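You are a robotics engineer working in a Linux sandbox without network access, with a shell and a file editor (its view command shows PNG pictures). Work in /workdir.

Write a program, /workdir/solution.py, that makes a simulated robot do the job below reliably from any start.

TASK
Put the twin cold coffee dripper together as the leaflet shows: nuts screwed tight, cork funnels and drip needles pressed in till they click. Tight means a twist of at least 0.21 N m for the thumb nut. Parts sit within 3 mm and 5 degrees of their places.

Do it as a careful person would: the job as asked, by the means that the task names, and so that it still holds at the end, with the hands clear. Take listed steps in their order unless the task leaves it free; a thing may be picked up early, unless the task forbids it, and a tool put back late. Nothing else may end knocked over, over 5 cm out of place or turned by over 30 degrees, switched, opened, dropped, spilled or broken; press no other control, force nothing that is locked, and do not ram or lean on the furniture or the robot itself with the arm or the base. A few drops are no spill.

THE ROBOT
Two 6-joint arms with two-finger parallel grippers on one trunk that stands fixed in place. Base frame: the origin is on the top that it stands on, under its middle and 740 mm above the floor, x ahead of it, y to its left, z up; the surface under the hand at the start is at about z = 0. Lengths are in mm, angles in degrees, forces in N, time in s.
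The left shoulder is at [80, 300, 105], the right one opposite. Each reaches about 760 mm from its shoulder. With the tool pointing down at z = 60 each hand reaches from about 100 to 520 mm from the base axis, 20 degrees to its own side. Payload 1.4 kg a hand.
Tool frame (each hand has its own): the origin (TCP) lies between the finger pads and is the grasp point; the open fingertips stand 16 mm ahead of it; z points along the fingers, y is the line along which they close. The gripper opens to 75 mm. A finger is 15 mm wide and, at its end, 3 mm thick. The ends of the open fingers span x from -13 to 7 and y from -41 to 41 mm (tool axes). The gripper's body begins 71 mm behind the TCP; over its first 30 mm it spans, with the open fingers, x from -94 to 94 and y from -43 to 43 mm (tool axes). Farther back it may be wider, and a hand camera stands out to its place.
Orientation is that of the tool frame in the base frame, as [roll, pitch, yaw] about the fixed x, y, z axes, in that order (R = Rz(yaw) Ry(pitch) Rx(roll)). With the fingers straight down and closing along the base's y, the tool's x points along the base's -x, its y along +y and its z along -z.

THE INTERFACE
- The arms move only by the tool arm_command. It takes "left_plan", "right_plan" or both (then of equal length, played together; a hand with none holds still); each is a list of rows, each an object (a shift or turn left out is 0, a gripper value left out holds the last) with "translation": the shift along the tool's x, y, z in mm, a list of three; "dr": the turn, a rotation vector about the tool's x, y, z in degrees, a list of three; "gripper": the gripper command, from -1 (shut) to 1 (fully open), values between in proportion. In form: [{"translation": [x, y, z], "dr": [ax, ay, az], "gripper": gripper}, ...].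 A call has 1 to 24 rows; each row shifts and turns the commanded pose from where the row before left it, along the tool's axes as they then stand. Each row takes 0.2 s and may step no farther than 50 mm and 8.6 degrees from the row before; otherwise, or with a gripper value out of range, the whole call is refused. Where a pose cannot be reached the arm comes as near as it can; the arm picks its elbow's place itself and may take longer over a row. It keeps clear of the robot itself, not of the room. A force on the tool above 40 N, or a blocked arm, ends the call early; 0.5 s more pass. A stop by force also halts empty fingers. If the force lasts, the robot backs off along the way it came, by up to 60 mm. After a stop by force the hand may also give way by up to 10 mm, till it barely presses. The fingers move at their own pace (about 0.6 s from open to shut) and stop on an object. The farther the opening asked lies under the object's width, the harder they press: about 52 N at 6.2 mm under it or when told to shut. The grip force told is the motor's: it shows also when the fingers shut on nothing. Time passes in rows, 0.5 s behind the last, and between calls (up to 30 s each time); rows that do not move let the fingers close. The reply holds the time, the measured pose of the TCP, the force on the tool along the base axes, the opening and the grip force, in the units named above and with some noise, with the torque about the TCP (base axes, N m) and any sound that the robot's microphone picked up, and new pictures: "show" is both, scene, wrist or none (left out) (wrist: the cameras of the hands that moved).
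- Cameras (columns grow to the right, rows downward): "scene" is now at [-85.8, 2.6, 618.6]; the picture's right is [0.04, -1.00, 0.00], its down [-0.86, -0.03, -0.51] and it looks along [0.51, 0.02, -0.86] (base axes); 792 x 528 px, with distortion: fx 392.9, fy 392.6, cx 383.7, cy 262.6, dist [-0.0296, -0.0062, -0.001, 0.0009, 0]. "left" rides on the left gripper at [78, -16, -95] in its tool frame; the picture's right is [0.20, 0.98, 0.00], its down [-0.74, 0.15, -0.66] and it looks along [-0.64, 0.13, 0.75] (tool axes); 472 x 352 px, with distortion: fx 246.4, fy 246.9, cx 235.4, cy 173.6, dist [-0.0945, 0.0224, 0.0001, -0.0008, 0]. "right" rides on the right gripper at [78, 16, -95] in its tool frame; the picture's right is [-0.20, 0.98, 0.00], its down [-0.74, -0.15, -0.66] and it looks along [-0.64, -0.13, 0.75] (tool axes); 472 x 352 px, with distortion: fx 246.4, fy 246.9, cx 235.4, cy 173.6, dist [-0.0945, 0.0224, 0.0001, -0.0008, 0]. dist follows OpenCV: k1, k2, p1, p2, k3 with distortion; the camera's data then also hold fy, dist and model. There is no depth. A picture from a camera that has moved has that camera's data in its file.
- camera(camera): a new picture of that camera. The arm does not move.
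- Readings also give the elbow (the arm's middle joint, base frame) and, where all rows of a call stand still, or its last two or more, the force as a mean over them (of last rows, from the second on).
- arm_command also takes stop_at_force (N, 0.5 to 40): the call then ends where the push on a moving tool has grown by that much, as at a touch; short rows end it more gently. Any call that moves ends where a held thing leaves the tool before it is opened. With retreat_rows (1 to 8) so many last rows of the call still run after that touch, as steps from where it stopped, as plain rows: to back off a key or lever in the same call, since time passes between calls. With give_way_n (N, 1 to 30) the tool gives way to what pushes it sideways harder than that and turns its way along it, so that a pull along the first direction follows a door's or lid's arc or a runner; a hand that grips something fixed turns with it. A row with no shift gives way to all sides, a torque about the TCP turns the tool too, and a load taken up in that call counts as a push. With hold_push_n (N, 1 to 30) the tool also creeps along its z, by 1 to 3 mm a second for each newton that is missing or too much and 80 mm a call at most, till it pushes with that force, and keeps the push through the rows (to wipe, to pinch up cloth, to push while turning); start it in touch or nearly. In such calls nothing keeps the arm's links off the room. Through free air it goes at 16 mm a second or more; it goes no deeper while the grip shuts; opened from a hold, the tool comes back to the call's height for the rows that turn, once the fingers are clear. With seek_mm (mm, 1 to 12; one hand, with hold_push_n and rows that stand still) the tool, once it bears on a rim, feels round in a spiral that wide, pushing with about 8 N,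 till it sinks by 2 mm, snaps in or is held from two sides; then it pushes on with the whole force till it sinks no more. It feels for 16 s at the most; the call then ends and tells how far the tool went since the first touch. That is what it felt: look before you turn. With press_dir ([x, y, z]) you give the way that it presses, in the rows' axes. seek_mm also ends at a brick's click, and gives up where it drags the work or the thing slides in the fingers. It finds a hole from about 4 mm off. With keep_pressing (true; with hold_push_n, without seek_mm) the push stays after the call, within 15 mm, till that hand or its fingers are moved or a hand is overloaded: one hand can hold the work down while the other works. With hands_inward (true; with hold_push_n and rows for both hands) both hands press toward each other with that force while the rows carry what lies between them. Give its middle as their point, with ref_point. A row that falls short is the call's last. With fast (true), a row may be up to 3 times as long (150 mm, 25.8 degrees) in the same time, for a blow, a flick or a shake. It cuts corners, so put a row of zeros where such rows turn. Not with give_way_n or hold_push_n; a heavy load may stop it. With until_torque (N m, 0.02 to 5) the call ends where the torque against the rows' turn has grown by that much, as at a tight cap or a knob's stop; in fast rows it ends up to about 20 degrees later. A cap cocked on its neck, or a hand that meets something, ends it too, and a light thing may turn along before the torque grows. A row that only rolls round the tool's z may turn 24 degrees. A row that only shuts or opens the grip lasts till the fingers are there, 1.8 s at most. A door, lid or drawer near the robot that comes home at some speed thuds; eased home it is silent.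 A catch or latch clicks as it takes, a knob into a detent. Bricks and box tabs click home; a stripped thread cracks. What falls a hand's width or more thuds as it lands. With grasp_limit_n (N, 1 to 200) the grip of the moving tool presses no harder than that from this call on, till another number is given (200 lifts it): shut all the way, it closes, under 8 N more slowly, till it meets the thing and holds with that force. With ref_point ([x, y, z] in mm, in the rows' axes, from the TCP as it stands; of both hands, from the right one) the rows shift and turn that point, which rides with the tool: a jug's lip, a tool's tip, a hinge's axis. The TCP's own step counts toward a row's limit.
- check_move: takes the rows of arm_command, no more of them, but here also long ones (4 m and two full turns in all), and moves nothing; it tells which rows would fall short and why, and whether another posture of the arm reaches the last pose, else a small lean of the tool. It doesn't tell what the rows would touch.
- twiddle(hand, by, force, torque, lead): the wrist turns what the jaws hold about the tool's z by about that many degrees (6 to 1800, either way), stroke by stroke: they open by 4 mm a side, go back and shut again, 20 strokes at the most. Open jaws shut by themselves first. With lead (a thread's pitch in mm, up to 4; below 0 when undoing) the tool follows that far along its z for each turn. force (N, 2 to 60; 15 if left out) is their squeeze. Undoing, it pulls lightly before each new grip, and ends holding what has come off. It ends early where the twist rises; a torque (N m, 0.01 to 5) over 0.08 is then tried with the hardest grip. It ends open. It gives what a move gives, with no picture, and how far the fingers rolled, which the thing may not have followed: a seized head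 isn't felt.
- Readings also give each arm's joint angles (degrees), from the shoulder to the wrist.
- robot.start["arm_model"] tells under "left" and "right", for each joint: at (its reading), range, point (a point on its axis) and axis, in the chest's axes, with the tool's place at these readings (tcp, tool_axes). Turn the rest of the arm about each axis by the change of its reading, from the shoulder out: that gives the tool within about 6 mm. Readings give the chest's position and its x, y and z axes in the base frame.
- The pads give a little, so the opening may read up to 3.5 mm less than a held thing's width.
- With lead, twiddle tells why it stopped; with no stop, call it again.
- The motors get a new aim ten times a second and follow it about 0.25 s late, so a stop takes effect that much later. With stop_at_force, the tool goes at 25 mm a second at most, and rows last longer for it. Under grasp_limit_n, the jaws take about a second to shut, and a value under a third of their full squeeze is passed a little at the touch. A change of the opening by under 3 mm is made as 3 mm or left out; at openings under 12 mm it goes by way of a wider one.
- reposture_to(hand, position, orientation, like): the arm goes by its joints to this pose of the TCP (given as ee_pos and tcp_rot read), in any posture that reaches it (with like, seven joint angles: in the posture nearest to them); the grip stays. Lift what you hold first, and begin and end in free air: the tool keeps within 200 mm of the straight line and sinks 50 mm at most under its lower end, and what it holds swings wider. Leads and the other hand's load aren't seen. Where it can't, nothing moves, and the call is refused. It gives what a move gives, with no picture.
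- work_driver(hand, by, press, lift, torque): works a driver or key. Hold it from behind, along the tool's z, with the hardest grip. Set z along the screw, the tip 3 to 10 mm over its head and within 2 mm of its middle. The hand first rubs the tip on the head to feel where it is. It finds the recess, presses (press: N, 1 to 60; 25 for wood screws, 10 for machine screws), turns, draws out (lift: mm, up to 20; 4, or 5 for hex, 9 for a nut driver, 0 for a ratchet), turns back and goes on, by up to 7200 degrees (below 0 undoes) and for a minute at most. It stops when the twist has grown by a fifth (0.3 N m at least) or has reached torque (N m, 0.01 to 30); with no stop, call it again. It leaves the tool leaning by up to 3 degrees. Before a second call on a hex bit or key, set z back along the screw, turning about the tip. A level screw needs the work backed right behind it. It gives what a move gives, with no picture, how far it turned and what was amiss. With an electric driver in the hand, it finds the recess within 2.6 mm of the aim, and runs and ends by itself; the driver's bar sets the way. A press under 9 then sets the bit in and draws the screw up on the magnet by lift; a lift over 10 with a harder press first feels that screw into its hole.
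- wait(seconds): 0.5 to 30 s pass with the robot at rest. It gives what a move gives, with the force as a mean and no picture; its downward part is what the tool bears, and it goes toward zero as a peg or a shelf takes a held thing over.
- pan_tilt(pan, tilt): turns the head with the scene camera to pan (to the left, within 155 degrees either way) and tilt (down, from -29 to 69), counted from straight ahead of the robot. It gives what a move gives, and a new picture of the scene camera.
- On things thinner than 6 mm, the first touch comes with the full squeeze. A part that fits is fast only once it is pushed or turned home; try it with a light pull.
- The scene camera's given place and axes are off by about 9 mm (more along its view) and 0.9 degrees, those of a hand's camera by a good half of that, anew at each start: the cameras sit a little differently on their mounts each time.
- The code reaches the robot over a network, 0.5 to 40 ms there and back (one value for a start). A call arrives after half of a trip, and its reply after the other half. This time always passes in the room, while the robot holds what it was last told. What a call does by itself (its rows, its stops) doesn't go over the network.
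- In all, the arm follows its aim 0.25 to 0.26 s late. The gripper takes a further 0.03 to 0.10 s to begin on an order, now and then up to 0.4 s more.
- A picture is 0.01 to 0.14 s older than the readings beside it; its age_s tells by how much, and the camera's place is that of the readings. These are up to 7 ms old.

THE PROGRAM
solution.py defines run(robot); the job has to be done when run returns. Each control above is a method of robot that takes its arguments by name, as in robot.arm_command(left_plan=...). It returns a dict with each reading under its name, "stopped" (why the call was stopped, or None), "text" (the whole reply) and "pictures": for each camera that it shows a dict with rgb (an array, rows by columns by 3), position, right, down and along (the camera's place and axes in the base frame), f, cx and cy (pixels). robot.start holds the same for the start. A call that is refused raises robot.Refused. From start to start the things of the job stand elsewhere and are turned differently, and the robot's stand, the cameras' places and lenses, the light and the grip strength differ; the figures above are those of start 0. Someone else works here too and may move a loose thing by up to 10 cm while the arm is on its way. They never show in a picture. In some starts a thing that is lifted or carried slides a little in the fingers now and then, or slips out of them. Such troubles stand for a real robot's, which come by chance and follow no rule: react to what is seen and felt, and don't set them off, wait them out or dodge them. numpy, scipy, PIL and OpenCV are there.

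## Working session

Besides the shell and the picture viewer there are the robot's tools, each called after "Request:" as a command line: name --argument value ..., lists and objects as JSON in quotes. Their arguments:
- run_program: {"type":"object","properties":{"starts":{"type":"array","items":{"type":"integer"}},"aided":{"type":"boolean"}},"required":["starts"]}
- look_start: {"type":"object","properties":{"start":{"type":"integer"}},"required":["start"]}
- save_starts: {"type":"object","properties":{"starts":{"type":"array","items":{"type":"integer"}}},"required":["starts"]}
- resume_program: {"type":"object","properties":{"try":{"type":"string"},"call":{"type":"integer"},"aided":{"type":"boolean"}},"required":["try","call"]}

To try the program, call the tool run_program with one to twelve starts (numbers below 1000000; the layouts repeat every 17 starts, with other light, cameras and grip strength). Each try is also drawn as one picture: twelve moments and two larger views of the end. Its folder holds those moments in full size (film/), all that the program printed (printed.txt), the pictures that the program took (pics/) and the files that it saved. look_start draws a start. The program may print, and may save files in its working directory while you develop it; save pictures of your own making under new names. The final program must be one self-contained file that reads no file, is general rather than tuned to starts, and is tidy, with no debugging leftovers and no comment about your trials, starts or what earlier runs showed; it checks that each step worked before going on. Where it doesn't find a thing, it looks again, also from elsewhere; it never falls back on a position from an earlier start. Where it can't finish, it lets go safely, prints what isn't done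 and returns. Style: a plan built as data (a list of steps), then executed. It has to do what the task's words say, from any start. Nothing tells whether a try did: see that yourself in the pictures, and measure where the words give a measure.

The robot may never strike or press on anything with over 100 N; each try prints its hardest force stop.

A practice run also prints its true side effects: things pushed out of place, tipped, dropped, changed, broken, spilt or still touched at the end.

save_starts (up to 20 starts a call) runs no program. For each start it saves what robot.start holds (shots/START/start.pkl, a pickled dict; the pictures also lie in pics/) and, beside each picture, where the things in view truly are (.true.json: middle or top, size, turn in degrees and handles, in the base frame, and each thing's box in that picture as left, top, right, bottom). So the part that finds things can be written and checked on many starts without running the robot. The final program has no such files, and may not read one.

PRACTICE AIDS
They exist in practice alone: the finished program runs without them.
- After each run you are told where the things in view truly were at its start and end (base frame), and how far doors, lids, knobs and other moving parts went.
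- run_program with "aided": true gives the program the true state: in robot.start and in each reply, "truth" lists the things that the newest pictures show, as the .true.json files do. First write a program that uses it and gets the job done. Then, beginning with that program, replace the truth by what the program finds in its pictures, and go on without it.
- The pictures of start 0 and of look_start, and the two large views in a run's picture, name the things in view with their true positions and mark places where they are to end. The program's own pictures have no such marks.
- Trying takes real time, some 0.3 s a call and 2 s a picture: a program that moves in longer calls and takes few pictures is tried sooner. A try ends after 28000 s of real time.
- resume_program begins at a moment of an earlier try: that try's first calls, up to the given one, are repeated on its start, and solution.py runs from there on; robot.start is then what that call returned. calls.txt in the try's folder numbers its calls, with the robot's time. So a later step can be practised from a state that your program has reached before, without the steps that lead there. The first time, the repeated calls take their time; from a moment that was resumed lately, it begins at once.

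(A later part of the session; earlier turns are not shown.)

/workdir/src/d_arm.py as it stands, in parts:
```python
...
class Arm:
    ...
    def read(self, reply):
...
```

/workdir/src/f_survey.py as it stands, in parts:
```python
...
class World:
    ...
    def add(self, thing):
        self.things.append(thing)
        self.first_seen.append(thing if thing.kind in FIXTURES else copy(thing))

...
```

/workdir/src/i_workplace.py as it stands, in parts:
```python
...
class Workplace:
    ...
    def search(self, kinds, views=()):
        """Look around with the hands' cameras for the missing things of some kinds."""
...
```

View /tmp/m.png

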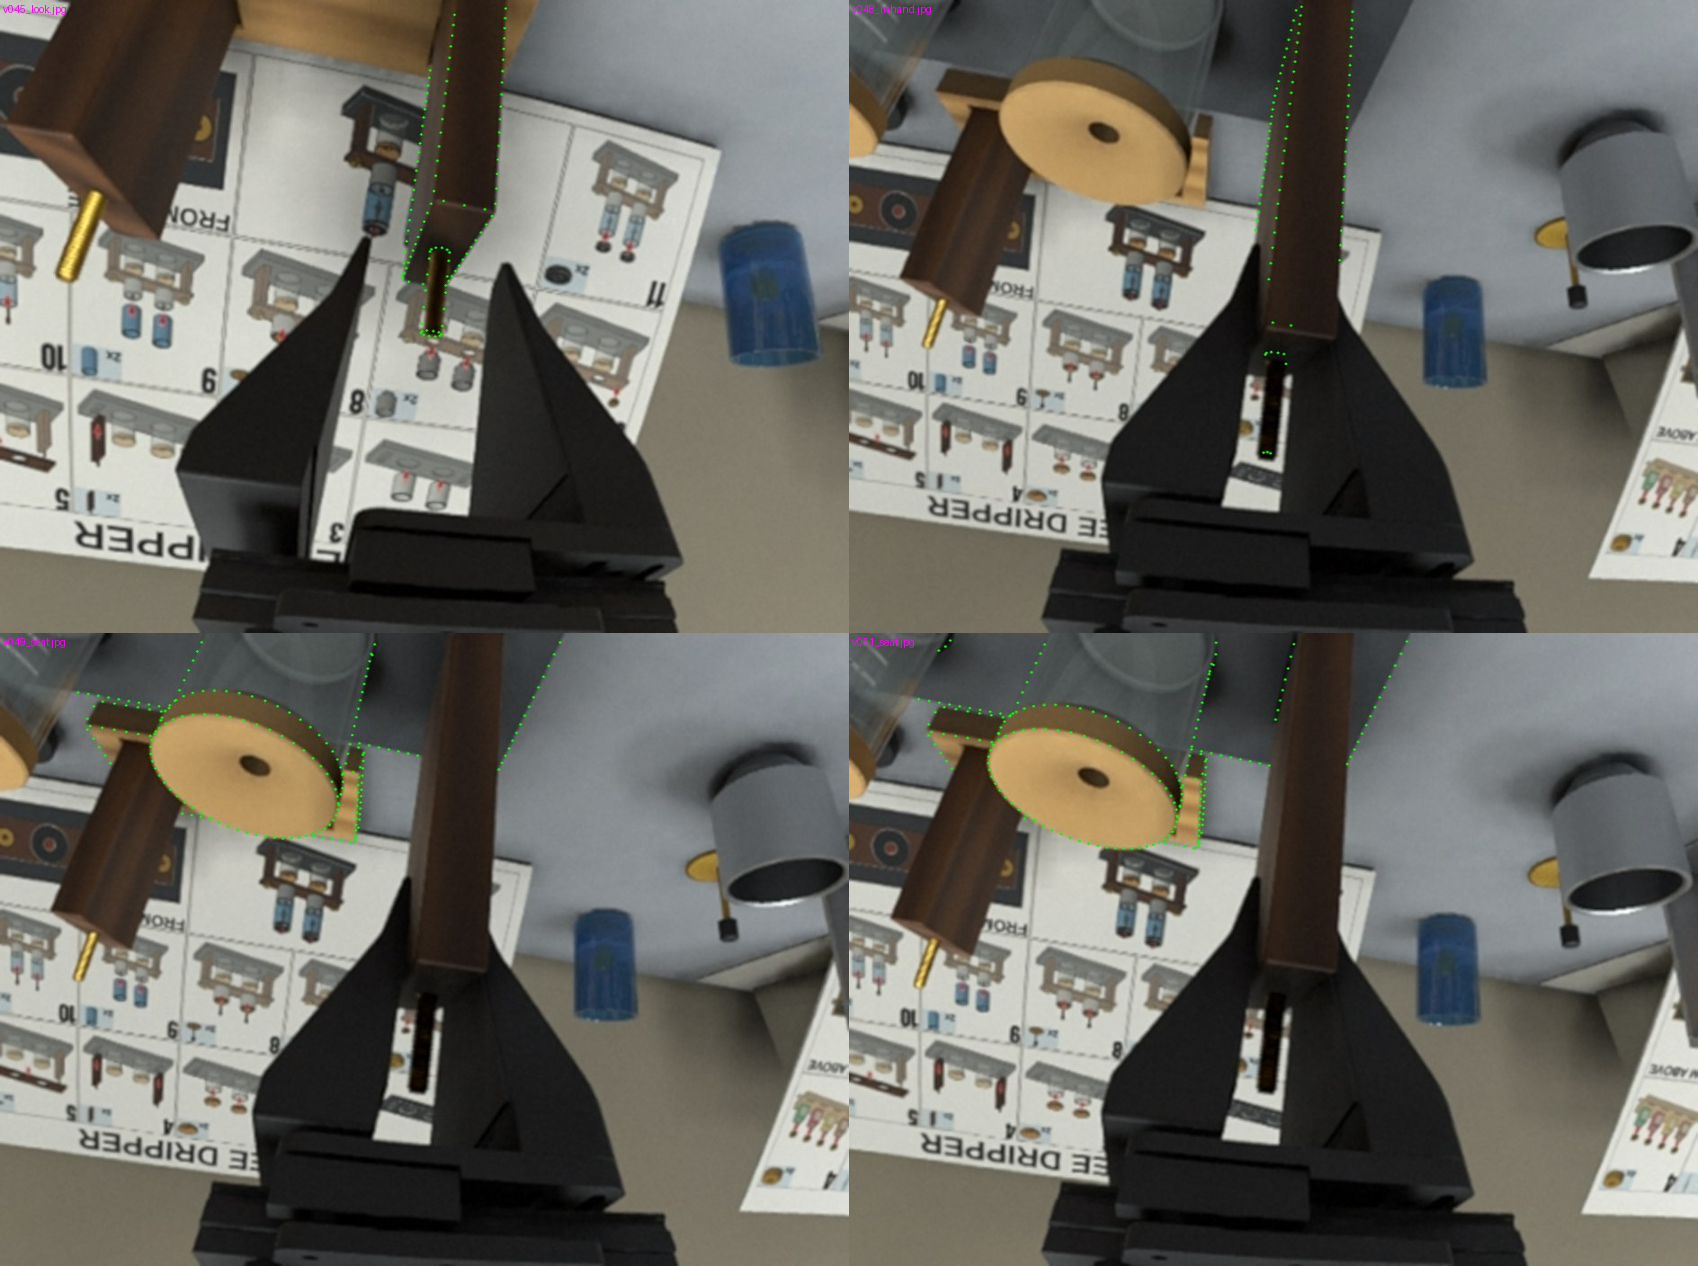

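```bash
cd /workdir; cat > dev/rel.py <<'EOF'
import sys,glob,re,numpy as np
np.set_printoptions(precision=1,suppress=True,linewidth=200,floatmode='fixed',sign=' ')
Y0=[-30,70,70,270,-80,270,-230,170,70,270,20,-30,70,270,270,170,270]
arr=lambda s:np.array([float(x) for x in re.findall(r'-?\d+\.?\d*(?:e-?\d+)?',s)])
rows=[]
for f in sorted(sum([glob.glob(f'/workdir/runs/{p}*/log.txt') for p in sys.argv[1].split(',')],[])):
    n=int(re.search(r'start(\d+)',f)[1]);y0=Y0[n%17];T=open(f).read()
    m=re.search(r'thing base (\[.*?\])',T)
    if not m: continue
    off=arr(m[1])[:2]-[370,y0];seen=set()
    for blk in T.split('STEP ')[1:]:
        name=blk.split(' state')[0]
        if name in seen or not name.startswith('fit') or 'goal' not in blk: continue
        seen.add(name);kind=name.split()[-1];pre=blk[:blk.index('\ngoal')].splitlines();tr=[i for i,l in enumerate(pre) if 'truth' in l]
        if not tr: continue
        l=pre[tr[-1]];b=arr(l.split('believed-true')[1])[:3];tilt=arr(l.split('tilt')[1])[0]
        if len(pre)>tr[-1]+1 and pre[tr[-1]+1].startswith('SLID'): b=b+arr(pre[tr[-1]+1])
        g=arr(blk[blk.index('\ngoal'):].splitlines()[1])[3:6]
        if abs(b).max()>30: continue
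        hd=arr([x for x in pre if x.startswith('bring')][-1])[1];c,s=np.cos(np.radians(hd)),np.sin(np.radians(hd));R=np.array([[c,s],[-s,c]])
        rows.append((kind,n,R@(b[:2]-off),b[2],R@g[:2],g[2],R@(off+g[:2]-b[:2]),g[2]-b[2],tilt,blk.count('\ngoal')))
print('kind start | load err (along,across,z) | locate | relative err | tilt pecks')
for k in 'flask cork leg shelf nut cup filter tank needle lid'.split():
    R=[r for r in rows if r[0]==k]
    if not R: continue
    if len(sys.argv)>2:
        for r in R: print(f'  {k:7s}{r[1]:3d}',np.r_[r[2],r[3]],np.r_[r[4],r[5]],np.r_[r[6],r[7]],r[8],r[9])
    A=np.array([np.r_[r[2],r[3],r[4],r[5],r[6],r[7]] for r in R]);print(f'{k:7s}n={len(R):2d} mean',A.mean(0),'sd',A.std(0))
EOF
python3 dev/rel.py 039 v
```

```text
kind start | load err (along,across,z) | locate | relative err | tilt pecks
  flask    0 [ 0.7 -1.6 -0.0] [ 0.3 -1.0 -1.0] [-0.5  0.6 -1.0] 2.0 1
  flask    0 [ 1.5 -1.2 -1.7] [-0.3 -1.4 -0.8] [-1.8 -0.2  0.9] 0.0 1
  flask    1 [ 0.1 -0.6 -0.6] [-0.0 -0.2 -0.9] [-0.1  0.4 -0.3] 0.0 1
  flask    1 [ 1.9 -0.4 -1.5] [ 0.2  0.5 -1.2] [-1.6  0.9  0.3] 0.0 1
  flask    2 [ 3.2 -1.5 -0.3] [ 0.2 -1.8 -1.7] [-3.1 -0.3 -1.4] 2.0 1
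  flask    2 [ 0.7  1.2  1.6] [-0.2  0.7 -1.2] [-0.9 -0.6 -2.8] 2.0 1
  flask    3 [ 1.2  0.2 -1.2] [ 0.5  0.3 -1.1] [-0.7  0.0  0.1] 0.0 1
  flask    3 [ 0.9  1.5  0.5] [-1.0  1.3  0.1] [-1.9 -0.1 -0.4] 0.0 1
  flask    4 [ 0.3 -2.1 -1.1] [-0.7 -1.4 -1.7] [-1.0  0.7 -0.6] 0.0 1
  flask    5 [ 1.5  1.1 -1.8] [-0.3  1.9 -0.7] [-1.8  0.9  1.1] 0.0 1
  flask    5 [ 1.1  1.7 -1.2] [-0.2  1.4 -0.5] [-1.3 -0.3  0.7] 0.0 1
  flask    6 [ 0.5  0.1 -0.6] [-0.8  0.8 -1.5] [-1.3  0.7 -0.9] 1.0 1
  flask    6 [-0.8 -1.0  0.5] [-2.0 -0.7 -0.2] [-1.2  0.3 -0.7] 1.0 1
  flask    7 [ 0.0  0.0 -1.0] [-1.7  0.5 -0.6] [-1.7  0.5  0.4] 1.0 1
  flask    7 [ 0.6  0.3  0.7] [-1.2  0.6 -0.7] [-1.9  0.3 -1.4] 1.0 1
flask  n=15 mean [ 0.9 -0.2 -0.5 -0.5  0.1 -0.9 -1.4  0.3 -0.4] sd [ 0.9  1.1  1.0  0.7  1.1  0.5  0.7  0.5  1.0]
  cork     0 [-0.1  1.1 -0.5] [-0.3  1.8 -0.8] [-0.2  0.7 -0.3] 1.0 1
  cork     1 [-0.5  0.5 -0.3] [-0.2  1.7 -0.9] [ 0.2  1.3 -0.6] 1.0 1
  cork     3 [ 0.3  0.7 -0.4] [ 0.5  0.0 -1.1] [ 0.2 -0.7 -0.7] 1.0 1
  cork     6 [-0.2  1.1 -1.3] [-1.0  1.8 -1.2] [-0.8  0.7  0.1] 0.0 1
  cork     7 [-0.1  0.4 -0.2] [-1.1  0.4 -0.9] [-1.0 -0.0 -0.7] 0.0 1
cork   n= 5 mean [-0.1  0.8 -0.5 -0.4  1.1 -1.0 -0.3  0.4 -0.4] sd [ 0.3  0.3  0.4  0.6  0.8  0.1  0.5  0.7  0.3]
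  leg      1 [ 0.7  1.9 -0.6] [-0.6  1.6  0.1] [-1.3 -0.3  0.7] 0.0 1
  leg      1 [ 2.5  1.1 -1.9] [-0.3  1.0 -0.3] [-2.8 -0.1  1.6] 1.0 3
  leg      3 [ 0.4 -0.4  0.2] [-1.3 -0.5  0.4] [-1.8 -0.1  0.2] 0.0 1
  leg      3 [ 2.2  2.2 -1.0] [-0.4  1.7  0.3] [-2.6 -0.5  1.3] 0.0 1
  leg      6 [ 1.5 -0.3  0.4] [-1.4 -0.6 -0.1] [-2.8 -0.3 -0.5] 1.0 7
  leg      6 [ 1.2  1.0 -0.9] [-2.5  1.0  0.2] [-3.7 -0.0  1.1] 0.0 4
  leg      7 [ 0.5  2.0 -2.1] [-3.0  1.3 -0.7] [-3.6 -0.7  1.4] 0.0 7
  leg      7 [ 2.1  1.0 -1.7] [-1.3  0.9  0.7] [-3.4 -0.1  2.4] 0.0 6
leg    n= 8 mean [ 1.4  1.1 -1.0 -1.3  0.8  0.1 -2.7 -0.3  1.0] sd [ 0.7  0.9  0.9  0.9  0.8  0.4  0.8  0.2  0.8]
  shelf    1 [-2.1 -0.2  0.8] [ 2.1 -1.1 -1.2] [ 4.1 -0.9 -2.0] 0.0 2
  shelf    3 [-0.2 -0.5  0.9] [ 2.5 -0.7 -1.6] [ 2.7 -0.2 -2.5] 1.0 1
  shelf    6 [ 2.4  0.9  0.5] [-0.2  3.5 -3.2] [-2.6  2.6 -3.8] 0.0 1
  shelf    7 [-1.1 -0.8 -0.2] [ 2.8 -2.0 -0.9] [ 3.9 -1.2 -0.7] 0.0 7
shelf  n= 4 mean [-0.2 -0.2  0.5  1.8 -0.1 -1.8  2.0  0.1 -2.3] sd [ 1.7  0.6  0.4  1.2  2.1  0.9  2.7  1.5  1.1]
  nut      1 [-0.4 -0.4 -0.4] [-0.1 -0.7 -0.2] [ 0.3 -0.3  0.2] 1.0 1
  nut      3 [-0.2 -0.9  1.5] [-0.6 -0.0  0.5] [-0.4  0.8 -1.0] 1.0 1
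  nut      6 [ 1.7  0.7 -1.8] [-0.8  0.1 -1.2] [-2.5 -0.6  0.6] 0.0 1
  nut      7 [-1.9 -1.1  0.8] [ 0.4  0.4  1.6] [ 2.3  1.5  0.8] 0.0 2
nut    n= 4 mean [-0.2 -0.4  0.0 -0.3 -0.1  0.2 -0.1  0.4  0.1] sd [ 1.3  0.7  1.3  0.5  0.4  1.0  1.7  0.8  0.7]
  cup      1 [ 2.1  1.8  1.1] [ 0.9  2.0  1.2] [-1.2  0.1  0.1] 2.0 1
  cup      1 [-0.7  1.1 -0.6] [-0.7  1.3 -0.8] [-0.0  0.2 -0.2] 1.0 1
  cup      3 [-0.8  0.3  0.8] [-2.3 -0.1  0.1] [-1.5 -0.5 -0.7] 1.0 1
  cup      3 [-0.6  1.9 -0.1] [-0.4  1.8 -0.1] [ 0.1 -0.1 -0.0] 0.0 1
  cup      6 [-0.1  1.5  0.5] [-1.5  1.4  0.5] [-1.4 -0.1 -0.0] 0.0 1
  cup      6 [ 0.6 -1.7  0.3] [ 0.9 -1.9 -0.8] [ 0.3 -0.2 -1.1] 1.0 1
  cup      7 [-1.3  0.4 -0.1] [-2.0  0.3 -0.2] [-0.7 -0.1 -0.1] 0.0 1
  cup      7 [-0.2  0.7 -0.5] [ 0.2  0.1 -1.0] [ 0.5 -0.5 -0.5] 0.0 1
cup    n= 8 mean [-0.1  0.8  0.2 -0.6  0.6 -0.2 -0.5 -0.1 -0.3] sd [ 1.0  1.1  0.6  1.2  1.2  0.7  0.8  0.2  0.4]
  filter   1 [ 1.3  0.1  0.4] [-1.6 -0.1 -0.6] [-2.9 -0.3 -1.0] 2.0 1
  filter   1 [-0.8  0.6 -0.8] [-1.4  1.5 -0.4] [-0.6  1.0  0.4] 0.0 1
  filter   3 [ 1.7  0.5  0.9] [-1.5  0.0 -0.6] [-3.2 -0.5 -1.5] 2.0 1
  filter   3 [-0.5  1.3 -0.6] [-0.5  2.2 -0.3] [-0.1  0.9  0.3] 1.0 1
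  filter   6 [ 2.5 -1.0  0.4] [-1.0  0.5 -0.2] [-3.5  1.4 -0.7] 2.0 1
  filter   6 [ 1.2 -1.2 -0.3] [ 0.1 -1.8 -0.7] [-1.2 -0.6 -0.4] 1.0 1
  filter   7 [ 1.5  1.7 -0.4] [-1.4  1.9 -0.9] [-2.9  0.2 -0.5] 2.0 1
  filter   7 [-0.6  2.0  1.1] [-1.8  1.3 -0.5] [-1.1 -0.7 -1.6] 1.0 1
filter n= 8 mean [ 0.8  0.5  0.1 -1.1  0.7 -0.5 -1.9  0.2 -0.6] sd [ 1.2  1.1  0.7  0.6  1.2  0.2  1.2  0.8  0.7]
  tank     1 [-0.7  1.3  0.4] [-1.2  1.8 -0.7] [-0.5  0.5 -1.1] 1.0 2
  tank     1 [ 1.8 -2.4  2.2] [ 2.4 -2.0  0.8] [ 0.6  0.4 -1.4] 1.0 2
  tank     3 [-1.9  0.1  1.1] [-1.2  0.1 -1.1] [ 0.7  0.0 -2.2] 1.0 2
  tank     3 [-0.1  1.8  0.4] [-0.6  2.7 -0.7] [-0.5  0.9 -1.1] 1.0 2
  tank     6 [-0.4 -0.0  1.6] [-1.2  0.9 -0.8] [-0.8  1.0 -2.4] 1.0 2
  tank     6 [-0.1 -1.6  2.2] [-1.2 -1.6 -0.4] [-1.1 -0.0 -2.6] 1.0 2
  tank     7 [-1.2  1.5  0.4] [-1.5  2.3 -2.1] [-0.3  0.8 -2.5] 2.0 2
  tank     7 [ 0.7  2.9  0.7] [-0.5  2.8 -1.0] [-1.2 -0.1 -1.7] 1.0 2
tank   n= 8 mean [-0.2  0.5  1.1 -0.6  0.9 -0.8 -0.4  0.4 -1.9] sd [ 1.1  1.7  0.7  1.2  1.8  0.7  0.6  0.4  0.6]
  needle   1 [-0.3  1.5 -0.6] [-2.5  1.3 -1.5] [-2.3 -0.2 -0.9] 3.0 2
  needle   3 [-0.3  3.3 -1.2] [-0.6  3.3 -0.8] [-0.4 -0.0  0.4] 1.0 2
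  needle   6 [ 2.7 -1.6  0.8] [ 1.5 -1.8  0.4] [-1.2 -0.2 -0.4] 3.0 2
  needle   7 [-1.2  2.3 -0.7] [-1.8  3.3 -0.8] [-0.6  1.0 -0.1] 0.0 2
needle n= 4 mean [ 0.2  1.4 -0.4 -0.9  1.5 -0.7 -1.1  0.1 -0.2] sd [ 1.5  1.8  0.7  1.5  2.1  0.7  0.7  0.5  0.5]
  lid      3 [ 0.3 -0.1 -0.0] [ 0.0  0.0 -0.7] [-0.3  0.1 -0.7] 1.0 2
  lid      3 [ 3.5  2.3 -0.7] [ 0.4  2.7 -0.5] [-3.0  0.5  0.2] 1.0 5
  lid      6 [ 2.5 -1.7  0.4] [ 2.3 -1.0 -0.2] [-0.2  0.7 -0.6] 1.0 2
  lid      6 [-1.2 -1.2  0.9] [ 2.6 -2.1  0.2] [ 3.8 -0.9 -0.7] 0.0 2
  lid      7 [-0.1  1.7  0.3] [ 0.2  2.8 -0.6] [ 0.3  1.0 -0.9] 1.0 2
  lid      7 [ 0.2 -0.1 -0.9] [ 0.3  0.8 -0.2] [ 0.0  0.9  0.7] 0.0 2
lid    n= 6 mean [ 0.9  0.1  0.0  1.0  0.5 -0.3  0.1  0.4 -0.3] sd [ 1.6  1.4  0.6  1.1  1.8  0.3  2.0  0.6  0.6]
```

```bash
cd /workdir; wc -l src/*.py; cat dev/conf.txt; ls dev runs | head -120
```

```text
   141 src/a_geometry.py
   160 src/b_shapes.py
   243 src/c_vision.py
   376 src/d_arm.py
   110 src/e_finding.py
   238 src/f_survey.py
   129 src/g_grasping.py
   101 src/h_plan.py
   139 src/i_workplace.py
   396 src/j_job.py
    13 src/z_main.py
  2046 total
{'resume':'039_start0/state_97.pkl','exp':'x2.py'}
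dev:
ba.py
ba1.py
ba2.py
ba3.py
ba4.py
ba5.py
body.pkl
build.py
cal0.pkl
cal0b.pkl
cal0c.pkl
conf.txt
data.py
e1.py
e10.py
e2.py
e3.py
e4.py
e5.py
e6.py
e7.py
e8.py
e9.py
exp_lib.py
fing.py
harness.py
headcal.pkl
hints0.pkl
hints1.pkl
hints10.pkl
hints11.pkl
hints12.pkl
hints13.pkl
hints14.pkl
hints15.pkl
hints16.pkl
hints2.pkl
hints3.pkl
hints4.pkl
hints5.pkl
hints6.pkl
hints7.pkl
hints8.pkl
hints9.pkl
ik.py
kin.py
last.sh
lib.py
mont.py
plot.py
probe_base.py
probe_lib.py
rel.py
selfhit.pkl
sum.py
surv0.pkl
surv1.pkl
surv10.pkl
surv11.pkl
surv12.pkl
surv13.pkl
surv14.pkl
surv15.pkl
surv16.pkl
surv2.pkl
surv3.pkl
surv4.pkl
surv5.pkl
surv6.pkl
surv7.pkl
surv8.pkl
surv9.pkl
t1.py
t2.py
t3.py
t4.py
t5.py
t6.py
vis.py
x1.py
x2.py

runs:
002_start0
003_start0
004_start0
005_start0
006_start0
007_start0
008_start0
009_start0
010_start0
011_start0
012_start1
012_start2
012_start3
012_start4
013_start0
014_start0
015_start0
016_start0
017_start0
018_start0
019_start0
020_start0
021_start0
022_start0
023_start0
024_start0
025_start0
026_start0
027_start0
028_start0
029_start0
030_start0
031_start0
032_start0
034_start0
034_start1
```

```bash
cd /workdir; cat src/a_geometry.py src/b_shapes.py
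```

```text
from copy import copy
from dataclasses import dataclass, replace

import cv2
import numpy as np
from scipy import ndimage
from scipy.optimize import least_squares
from scipy.spatial.transform import Rotation

# ---------------------------------------------------------------------------
# Poses: 4 x 4 matrices, lengths in mm, angles in degrees
# ---------------------------------------------------------------------------
X, Y, Z = 0, 1, 2
UP = np.array([0.0, 0.0, 1.0])
norm = np.linalg.norm
inv = np.linalg.inv


def turn(axis, angle):
    """Rotation about a coordinate axis; an array of angles gives a stack of poses."""
    angle = np.radians(angle)
    pose = np.zeros(np.shape(angle) + (4, 4))
    i, j = (axis + 1) % 3, (axis + 2) % 3
    pose[..., axis, axis] = pose[..., 3, 3] = 1
    pose[..., i, i] = pose[..., j, j] = np.cos(angle)
    pose[..., j, i] = np.sin(angle)
    pose[..., i, j] = -np.sin(angle)
    return pose


def shift(x=0.0, y=0.0, z=0.0):
    pose = np.eye(4)
    pose[:3, 3] = x, y, z
    return pose


def nudge(step, about=(0.0, 0.0, 0.0)):
    """Motion made of a shift (step[:3]) and a rotation vector (step[3:]) about a point."""
    pose = np.eye(4)
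    pose[:3, :3] = cv2.Rodrigues(np.radians(np.asarray(step[3:], float)))[0]
    pose[:3, 3] = step[:3] + (about - pose[:3, :3] @ about)
    return pose


def rotation_vector(pose):
    return Rotation.from_matrix(pose[..., :3, :3]).as_rotvec(degrees=True)


def difference(goal, pose, about):
    """The step for nudge() that takes pose to goal."""
    motion = goal @ inv(pose)
    return np.r_[apply(motion, about) - about, rotation_vector(motion)]


def apply(pose, points):
    return np.asarray(points, float) @ pose[:3, :3].T + pose[:3, 3]


def blend(start, end, share):
    return nudge(share * difference(end, start, start[:3, 3]), start[:3, 3]) @ start


def standing(x, y, z=0.0, yaw=0.0):
    return shift(x, y, z) @ turn(Z, yaw)


def yaw_of(pose):
    return float(np.degrees(np.arctan2(pose[1, 0], pose[0, 0])))


def heading_of(tool):
    return float(np.degrees(np.arctan2(-tool[0, 1], tool[1, 1])))


def tilt_of(pose):
    return float(np.degrees(np.arccos(np.clip(pose[2, 2], -1, 1))))


def wrap(angle, period=360.0):
    return (angle + period / 2) % period - period / 2


def tool_pose(point, heading, lean):
    """Fingers pointing down, leaning towards the heading, and closing level across it."""
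    return shift(*point) @ turn(Z, heading) @ turn(Y, 180.0 - lean)


# ---------------------------------------------------------------------------
# Arm kinematics, in terms of what the motors read
# ---------------------------------------------------------------------------
SIDES = {"left": 1, "right": -1}
JOINT_RANGE = np.array([[-148, 148], [-88, 118], [2, 175], [-88, 88], [-88, 88], [-118, 118]], float)
JOINT_STIFFNESS = np.radians([80e3, 80e3, 80e3, 10e3, 10e3, 10e3])  # N mm per degree
JOINT_AXES = (Z, Y, Y, Y, X, Z)
LINKS = [shift(60, 0, 0), shift(20, 0, 105.1), shift(0, 0, 264), shift(-60, 0, 245), shift(0, 0, 74), shift()]
WRIST_TO_TCP = shift(44, 0, 166.3)
ARM_SPACING = 300.0


def link_poses(joints, side):
    """Poses of the six links and of the tool; joints may be a stack."""
    pose, poses = shift(y=side * ARM_SPACING), []
    for k, (link, axis) in enumerate(zip(LINKS, JOINT_AXES)):
        pose = pose @ link @ turn(axis, joints[..., k])
        poses.append(pose)
    return poses + [pose @ WRIST_TO_TCP]


def inverse_kinematics(tool, side):
    """Joint angles for a tool pose or a stack of them; NaN where the arm is too short."""
    wrist = (tool @ inv(WRIST_TO_TCP))[..., :3, 3] - [LINKS[0][0, 3], side * ARM_SPACING, 0]
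    waist = np.degrees(np.arctan2(wrist[..., 1], wrist[..., 0]))
    rest = turn(Z, -waist) @ tool
    pitch = np.arctan2(rest[..., 0, 2], rest[..., 2, 2]) % (2 * np.pi)
    out = np.hypot(wrist[..., 0], wrist[..., 1]) - LINKS[1][0, 3] - LINKS[4][2, 3] * np.sin(pitch)
    high = wrist[..., 2] - LINKS[1][2, 3] - LINKS[4][2, 3] * np.cos(pitch)
    upper, fore = LINKS[2][2, 3], norm(LINKS[3][:3, 3])
    cosine = (out ** 2 + high ** 2 - upper ** 2 - fore ** 2) / (2 * upper * fore)
    bend = np.arccos(np.where(np.abs(cosine) <= 1, cosine, np.nan))
    shoulder = np.arctan2(out, high) - np.arctan2(fore * np.sin(bend), upper + fore * np.cos(bend))
    elbow = bend - np.arctan2(LINKS[3][0, 3], LINKS[3][2, 3])
    swing = -np.arcsin(np.clip(rest[..., 1, 2], -1, 1))
    roll = np.arctan2(rest[..., 1, 0], rest[..., 1, 1])
    return np.degrees(np.stack([np.radians(waist), shoulder, elbow, pitch - shoulder - elbow, swing, roll], -1))


def joint_margin(joints):
    """Degrees left to the nearest joint limit; below zero where there is no solution or the wrist is over the arm's foot."""
    margin = np.minimum(joints - JOINT_RANGE[:, 0], JOINT_RANGE[:, 1] - joints).min(-1)
    upper, fore, hand = np.moveaxis(np.radians(np.cumsum(joints[..., 1:4], -1)), -1, 0)
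    wrist_out = 20 + 264 * np.sin(upper) + 245 * np.sin(fore) - 60 * np.cos(fore) + 74 * np.sin(hand)
    return np.nan_to_num(np.minimum(margin, (wrist_out - 45) / 3), nan=-99.0)


def weight_torques(joints):
    """Rough torques (N m) that the arm's own weight puts on its joints."""
    upper, fore, hand = np.moveaxis(np.radians(np.cumsum(joints[..., 1:4], -1)), -1, 0)
    swing = np.radians(joints[..., 4])
    wrist = (0.95 + 0.49 * np.cos(swing)) * np.sin(hand)
    elbow = wrist + 4.66 * np.sin(fore) - 1.39 * np.cos(fore)
    return np.stack([0 * wrist, elbow + 8.16 * np.sin(upper), elbow, wrist, 0.49 * np.sin(swing) * np.cos(hand), 0 * wrist], -1)


# ---------------------------------------------------------------------------
# The shapes of the kit, each in its own frame with z = 0 at its foot
# ---------------------------------------------------------------------------
@dataclass(frozen=True)
class Round:
    """An upright cylinder or tube; a ring where bottom and top are equal."""
    radius: float
    bottom: float
    top: float
    bore: float = 0.0
    y: float = 0.0

    def lines(self, eye, spacing):
        thin = self.bore and self.radius - self.bore < spacing  # the rim shows as one edge
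        lines = []
        for radius, z in {(self.radius, self.bottom), (0 if thin else self.radius, self.top), (self.bore, self.top)}:
            if radius:
                a = np.linspace(0, 2 * np.pi, max(10, int(2 * np.pi * radius / spacing)), endpoint=False)
                lines.append(np.c_[radius * np.cos(a), self.y + radius * np.sin(a), 0 * a + z, -np.sin(a), np.cos(a), 0 * a])
        towards = np.arctan2(eye[1] - self.y, eye[0])
        half = np.arccos(min(1.0, self.radius / max(1e-6, np.hypot(eye[0], eye[1] - self.y))))
        for a in (towards - half, towards + half):
            x, y = self.radius * np.cos(a), self.y + self.radius * np.sin(a)
            lines.append(segment((x, y, self.bottom), (x, y, self.top), spacing))
        return lines

    def crossing(self, start, way, inset):
        """Where along start + t * way a ray is within the outline seen from above."""
        flat = start[:, :2] - [0, self.y]
        a, b = (way[:, :2] ** 2).sum(1), (flat * way[:, :2]).sum(1)
        root = np.sqrt(np.maximum(b * b - a * ((flat ** 2).sum(1) - (self.radius - inset) ** 2), 0))
        return (-b - root) / a, (-b + root) / a

    def side_distance(self, points):
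        radial = np.hypot(points[..., 0], points[..., 1] - self.y)
        return np.maximum(radial - self.radius, self.bore - radial) if self.bore else radial - self.radius


@dataclass(frozen=True)
class Block:
    """A box given by its half lengths; a rectangle where bottom and top are equal."""
    half_x: float
    half_y: float
    bottom: float
    top: float
    y: float = 0.0

    def lines(self, eye, spacing):
        corners = [(i * self.half_x, self.y + j * self.half_y) for i, j in ((1, 1), (-1, 1), (-1, -1), (1, -1))]
        lines = []
        for a, b in zip(corners, corners[1:] + corners[:1]):
            lines += [segment((*a, z), (*b, z), spacing) for z in {self.bottom, self.top}]
            lines.append(segment((*a, self.bottom), (*a, self.top), spacing))
        return lines

    def crossing(self, start, way, inset):
        flat, half = start[:, :2] - [0, self.y], np.array([self.half_x, self.half_y]) - inset
        a, b = (-half - flat) / way[:, :2], (half - flat) / way[:, :2]
        return np.minimum(a, b).max(1), np.maximum(a, b).min(1)

    def side_distance(self, points):
        return corner_distance(np.abs(points[..., 0]) - self.half_x, np.abs(points[..., 1] - self.y) - self.half_y)


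def segment(start, end, spacing):
    """Points along a straight edge, each followed by the edge's direction."""
    start, way = np.asarray(start, float), np.subtract(end, start)
    count = int(norm(way) / spacing)
    points = start + way * ((np.arange(count) + 0.5) / max(count, 1))[:, None]
    return np.c_[points, np.tile(way / max(norm(way), 1e-9), (count, 1))]


def corner_distance(a, b):
    return np.hypot(np.maximum(a, 0), np.maximum(b, 0)) + np.minimum(np.maximum(a, b), 0)


def both(shape):
    return [shape, replace(shape, y=-shape.y)]


class Shape:
    """Solids, and marks that only show as edges; surface points outline it for keeping clear."""

    def __init__(self, solids, marks=(), clear=False):
        self.solids, self.marks, self.clear = solids, marks, clear
        self.height = max(solid.top for solid in solids)
        eyes = [np.array([x, y, 0.0]) for x, y in ((1e4, 0), (0, 1e4))]
        points = np.vstack([line[:, :3] for solid in solids for eye in eyes for line in solid.lines(eye, 12)])
        self.surface = points[np.unique(np.round(points / 8), axis=0, return_index=True)[1]]
        self.round = all(isinstance(solid, Round) for solid in solids)
        self.extent = norm(points, axis=1).max() + 12


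STATION, POST = 50.0, 115.0  # distances of a flask and of a leg from the middle of the base
SHAPES = {
    "base": Shape([Block(55, 145, 0, 24)], both(Round(28.5, 24, 24, y=STATION)) + both(Block(28.5, 8.5, 24, 24, y=POST))),
    "leg rack": Shape([Block(37, 75, 0, 18)]),
    "needle rack": Shape([Block(15, 45, 0, 24)]),
    "shelf rest": Shape([Block(34, 112, 0, 12)]),
    "flask": Shape([Round(27, 0, 72)], clear=True),
    "cork": Shape([Round(28, 7.6, 16), Round(24, 0, 7.6)]),
    "leg": Shape([Block(28, 8, 0, 118), Round(3, 118, 144)]),
    "shelf": Shape([Block(29, 132, 0, 10)], both(Round(20, 10, 10, y=STATION)) + both(Round(4, 10, 10, y=POST))),
    "nut": Shape([Round(13, 0, 16)], [Round(3.1, 16, 16)]),
    "cup": Shape([Round(27, 18, 68, 24), Round(17, 0, 18)]),
    "filter": Shape([Round(23, 0, 3), Round(2, 3, 46), Round(6, 46, 60)]),
    "tank": Shape([Round(28, 7, 95), Round(22.5, 0, 7)], clear=True),
    "needle": Shape([Round(6, 68, 88), Round(3, 0, 68), Round(8, 16, 19)]),
    "lid": Shape([Round(28, 7.5, 16, 8), Round(24, 0, 7.5, 8)]),
}


@dataclass(eq=False)
class Thing:
    kind: str
    pose: np.ndarray
    shape: Shape = None
    loose: bool = True

    def __post_init__(self):
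        self.shape = self.shape or SHAPES[self.kind]

    @property
    def foot(self):
        return self.pose[:3, 3]

    def edges(self, eye, spacing):
        """Points on the edges that show from the eye, and the directions of the edges there."""
        local_eye = apply(inv(self.pose), eye)
        lines = np.vstack([line for piece in [*self.shape.solids, *self.shape.marks] for line in piece.lines(local_eye, spacing)])
        points, directions = apply(self.pose, lines[:, :3]), lines[:, 3:] @ self.pose[:3, :3].T
        shown = ~self.hides(points, eye)
        return points[shown], directions[shown]

    def near_sight(self, points, eye):
        """A quick test of whether the thing could stand between the eye and any of the points."""
        way = points - eye
        share = np.clip(way @ (self.foot - eye) / (way * way).sum(1), 0, 1)
        return norm(eye + way * share[:, None] - self.foot, axis=1).min() < self.shape.extent

    def hides(self, points, eye, inset=0.3):
        start = apply(inv(self.pose), points)
        way = apply(inv(self.pose), eye) - start
        way[np.abs(way) < 1e-9] = 1e-9
        hidden = np.zeros(len(points), bool)
        for solid in self.shape.solids:
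            a, b = (solid.bottom + inset - start[:, 2]) / way[:, 2], (solid.top - inset - start[:, 2]) / way[:, 2]
            enter, leave = solid.crossing(start, way, inset)
            hidden |= np.maximum(np.maximum(np.minimum(a, b), enter), 0) < np.minimum(np.minimum(np.maximum(a, b), leave), 1)
        return hidden

    def near(self, points, reach):
        return np.abs(points - self.foot).max(-1) < self.shape.extent + reach

    def distance(self, points):
        local = apply(inv(self.pose), points)
        height = local[..., 2]
        return np.min([corner_distance(s.side_distance(local), np.maximum(s.bottom - height, height - s.top)) for s in self.shape.solids], 0)
```

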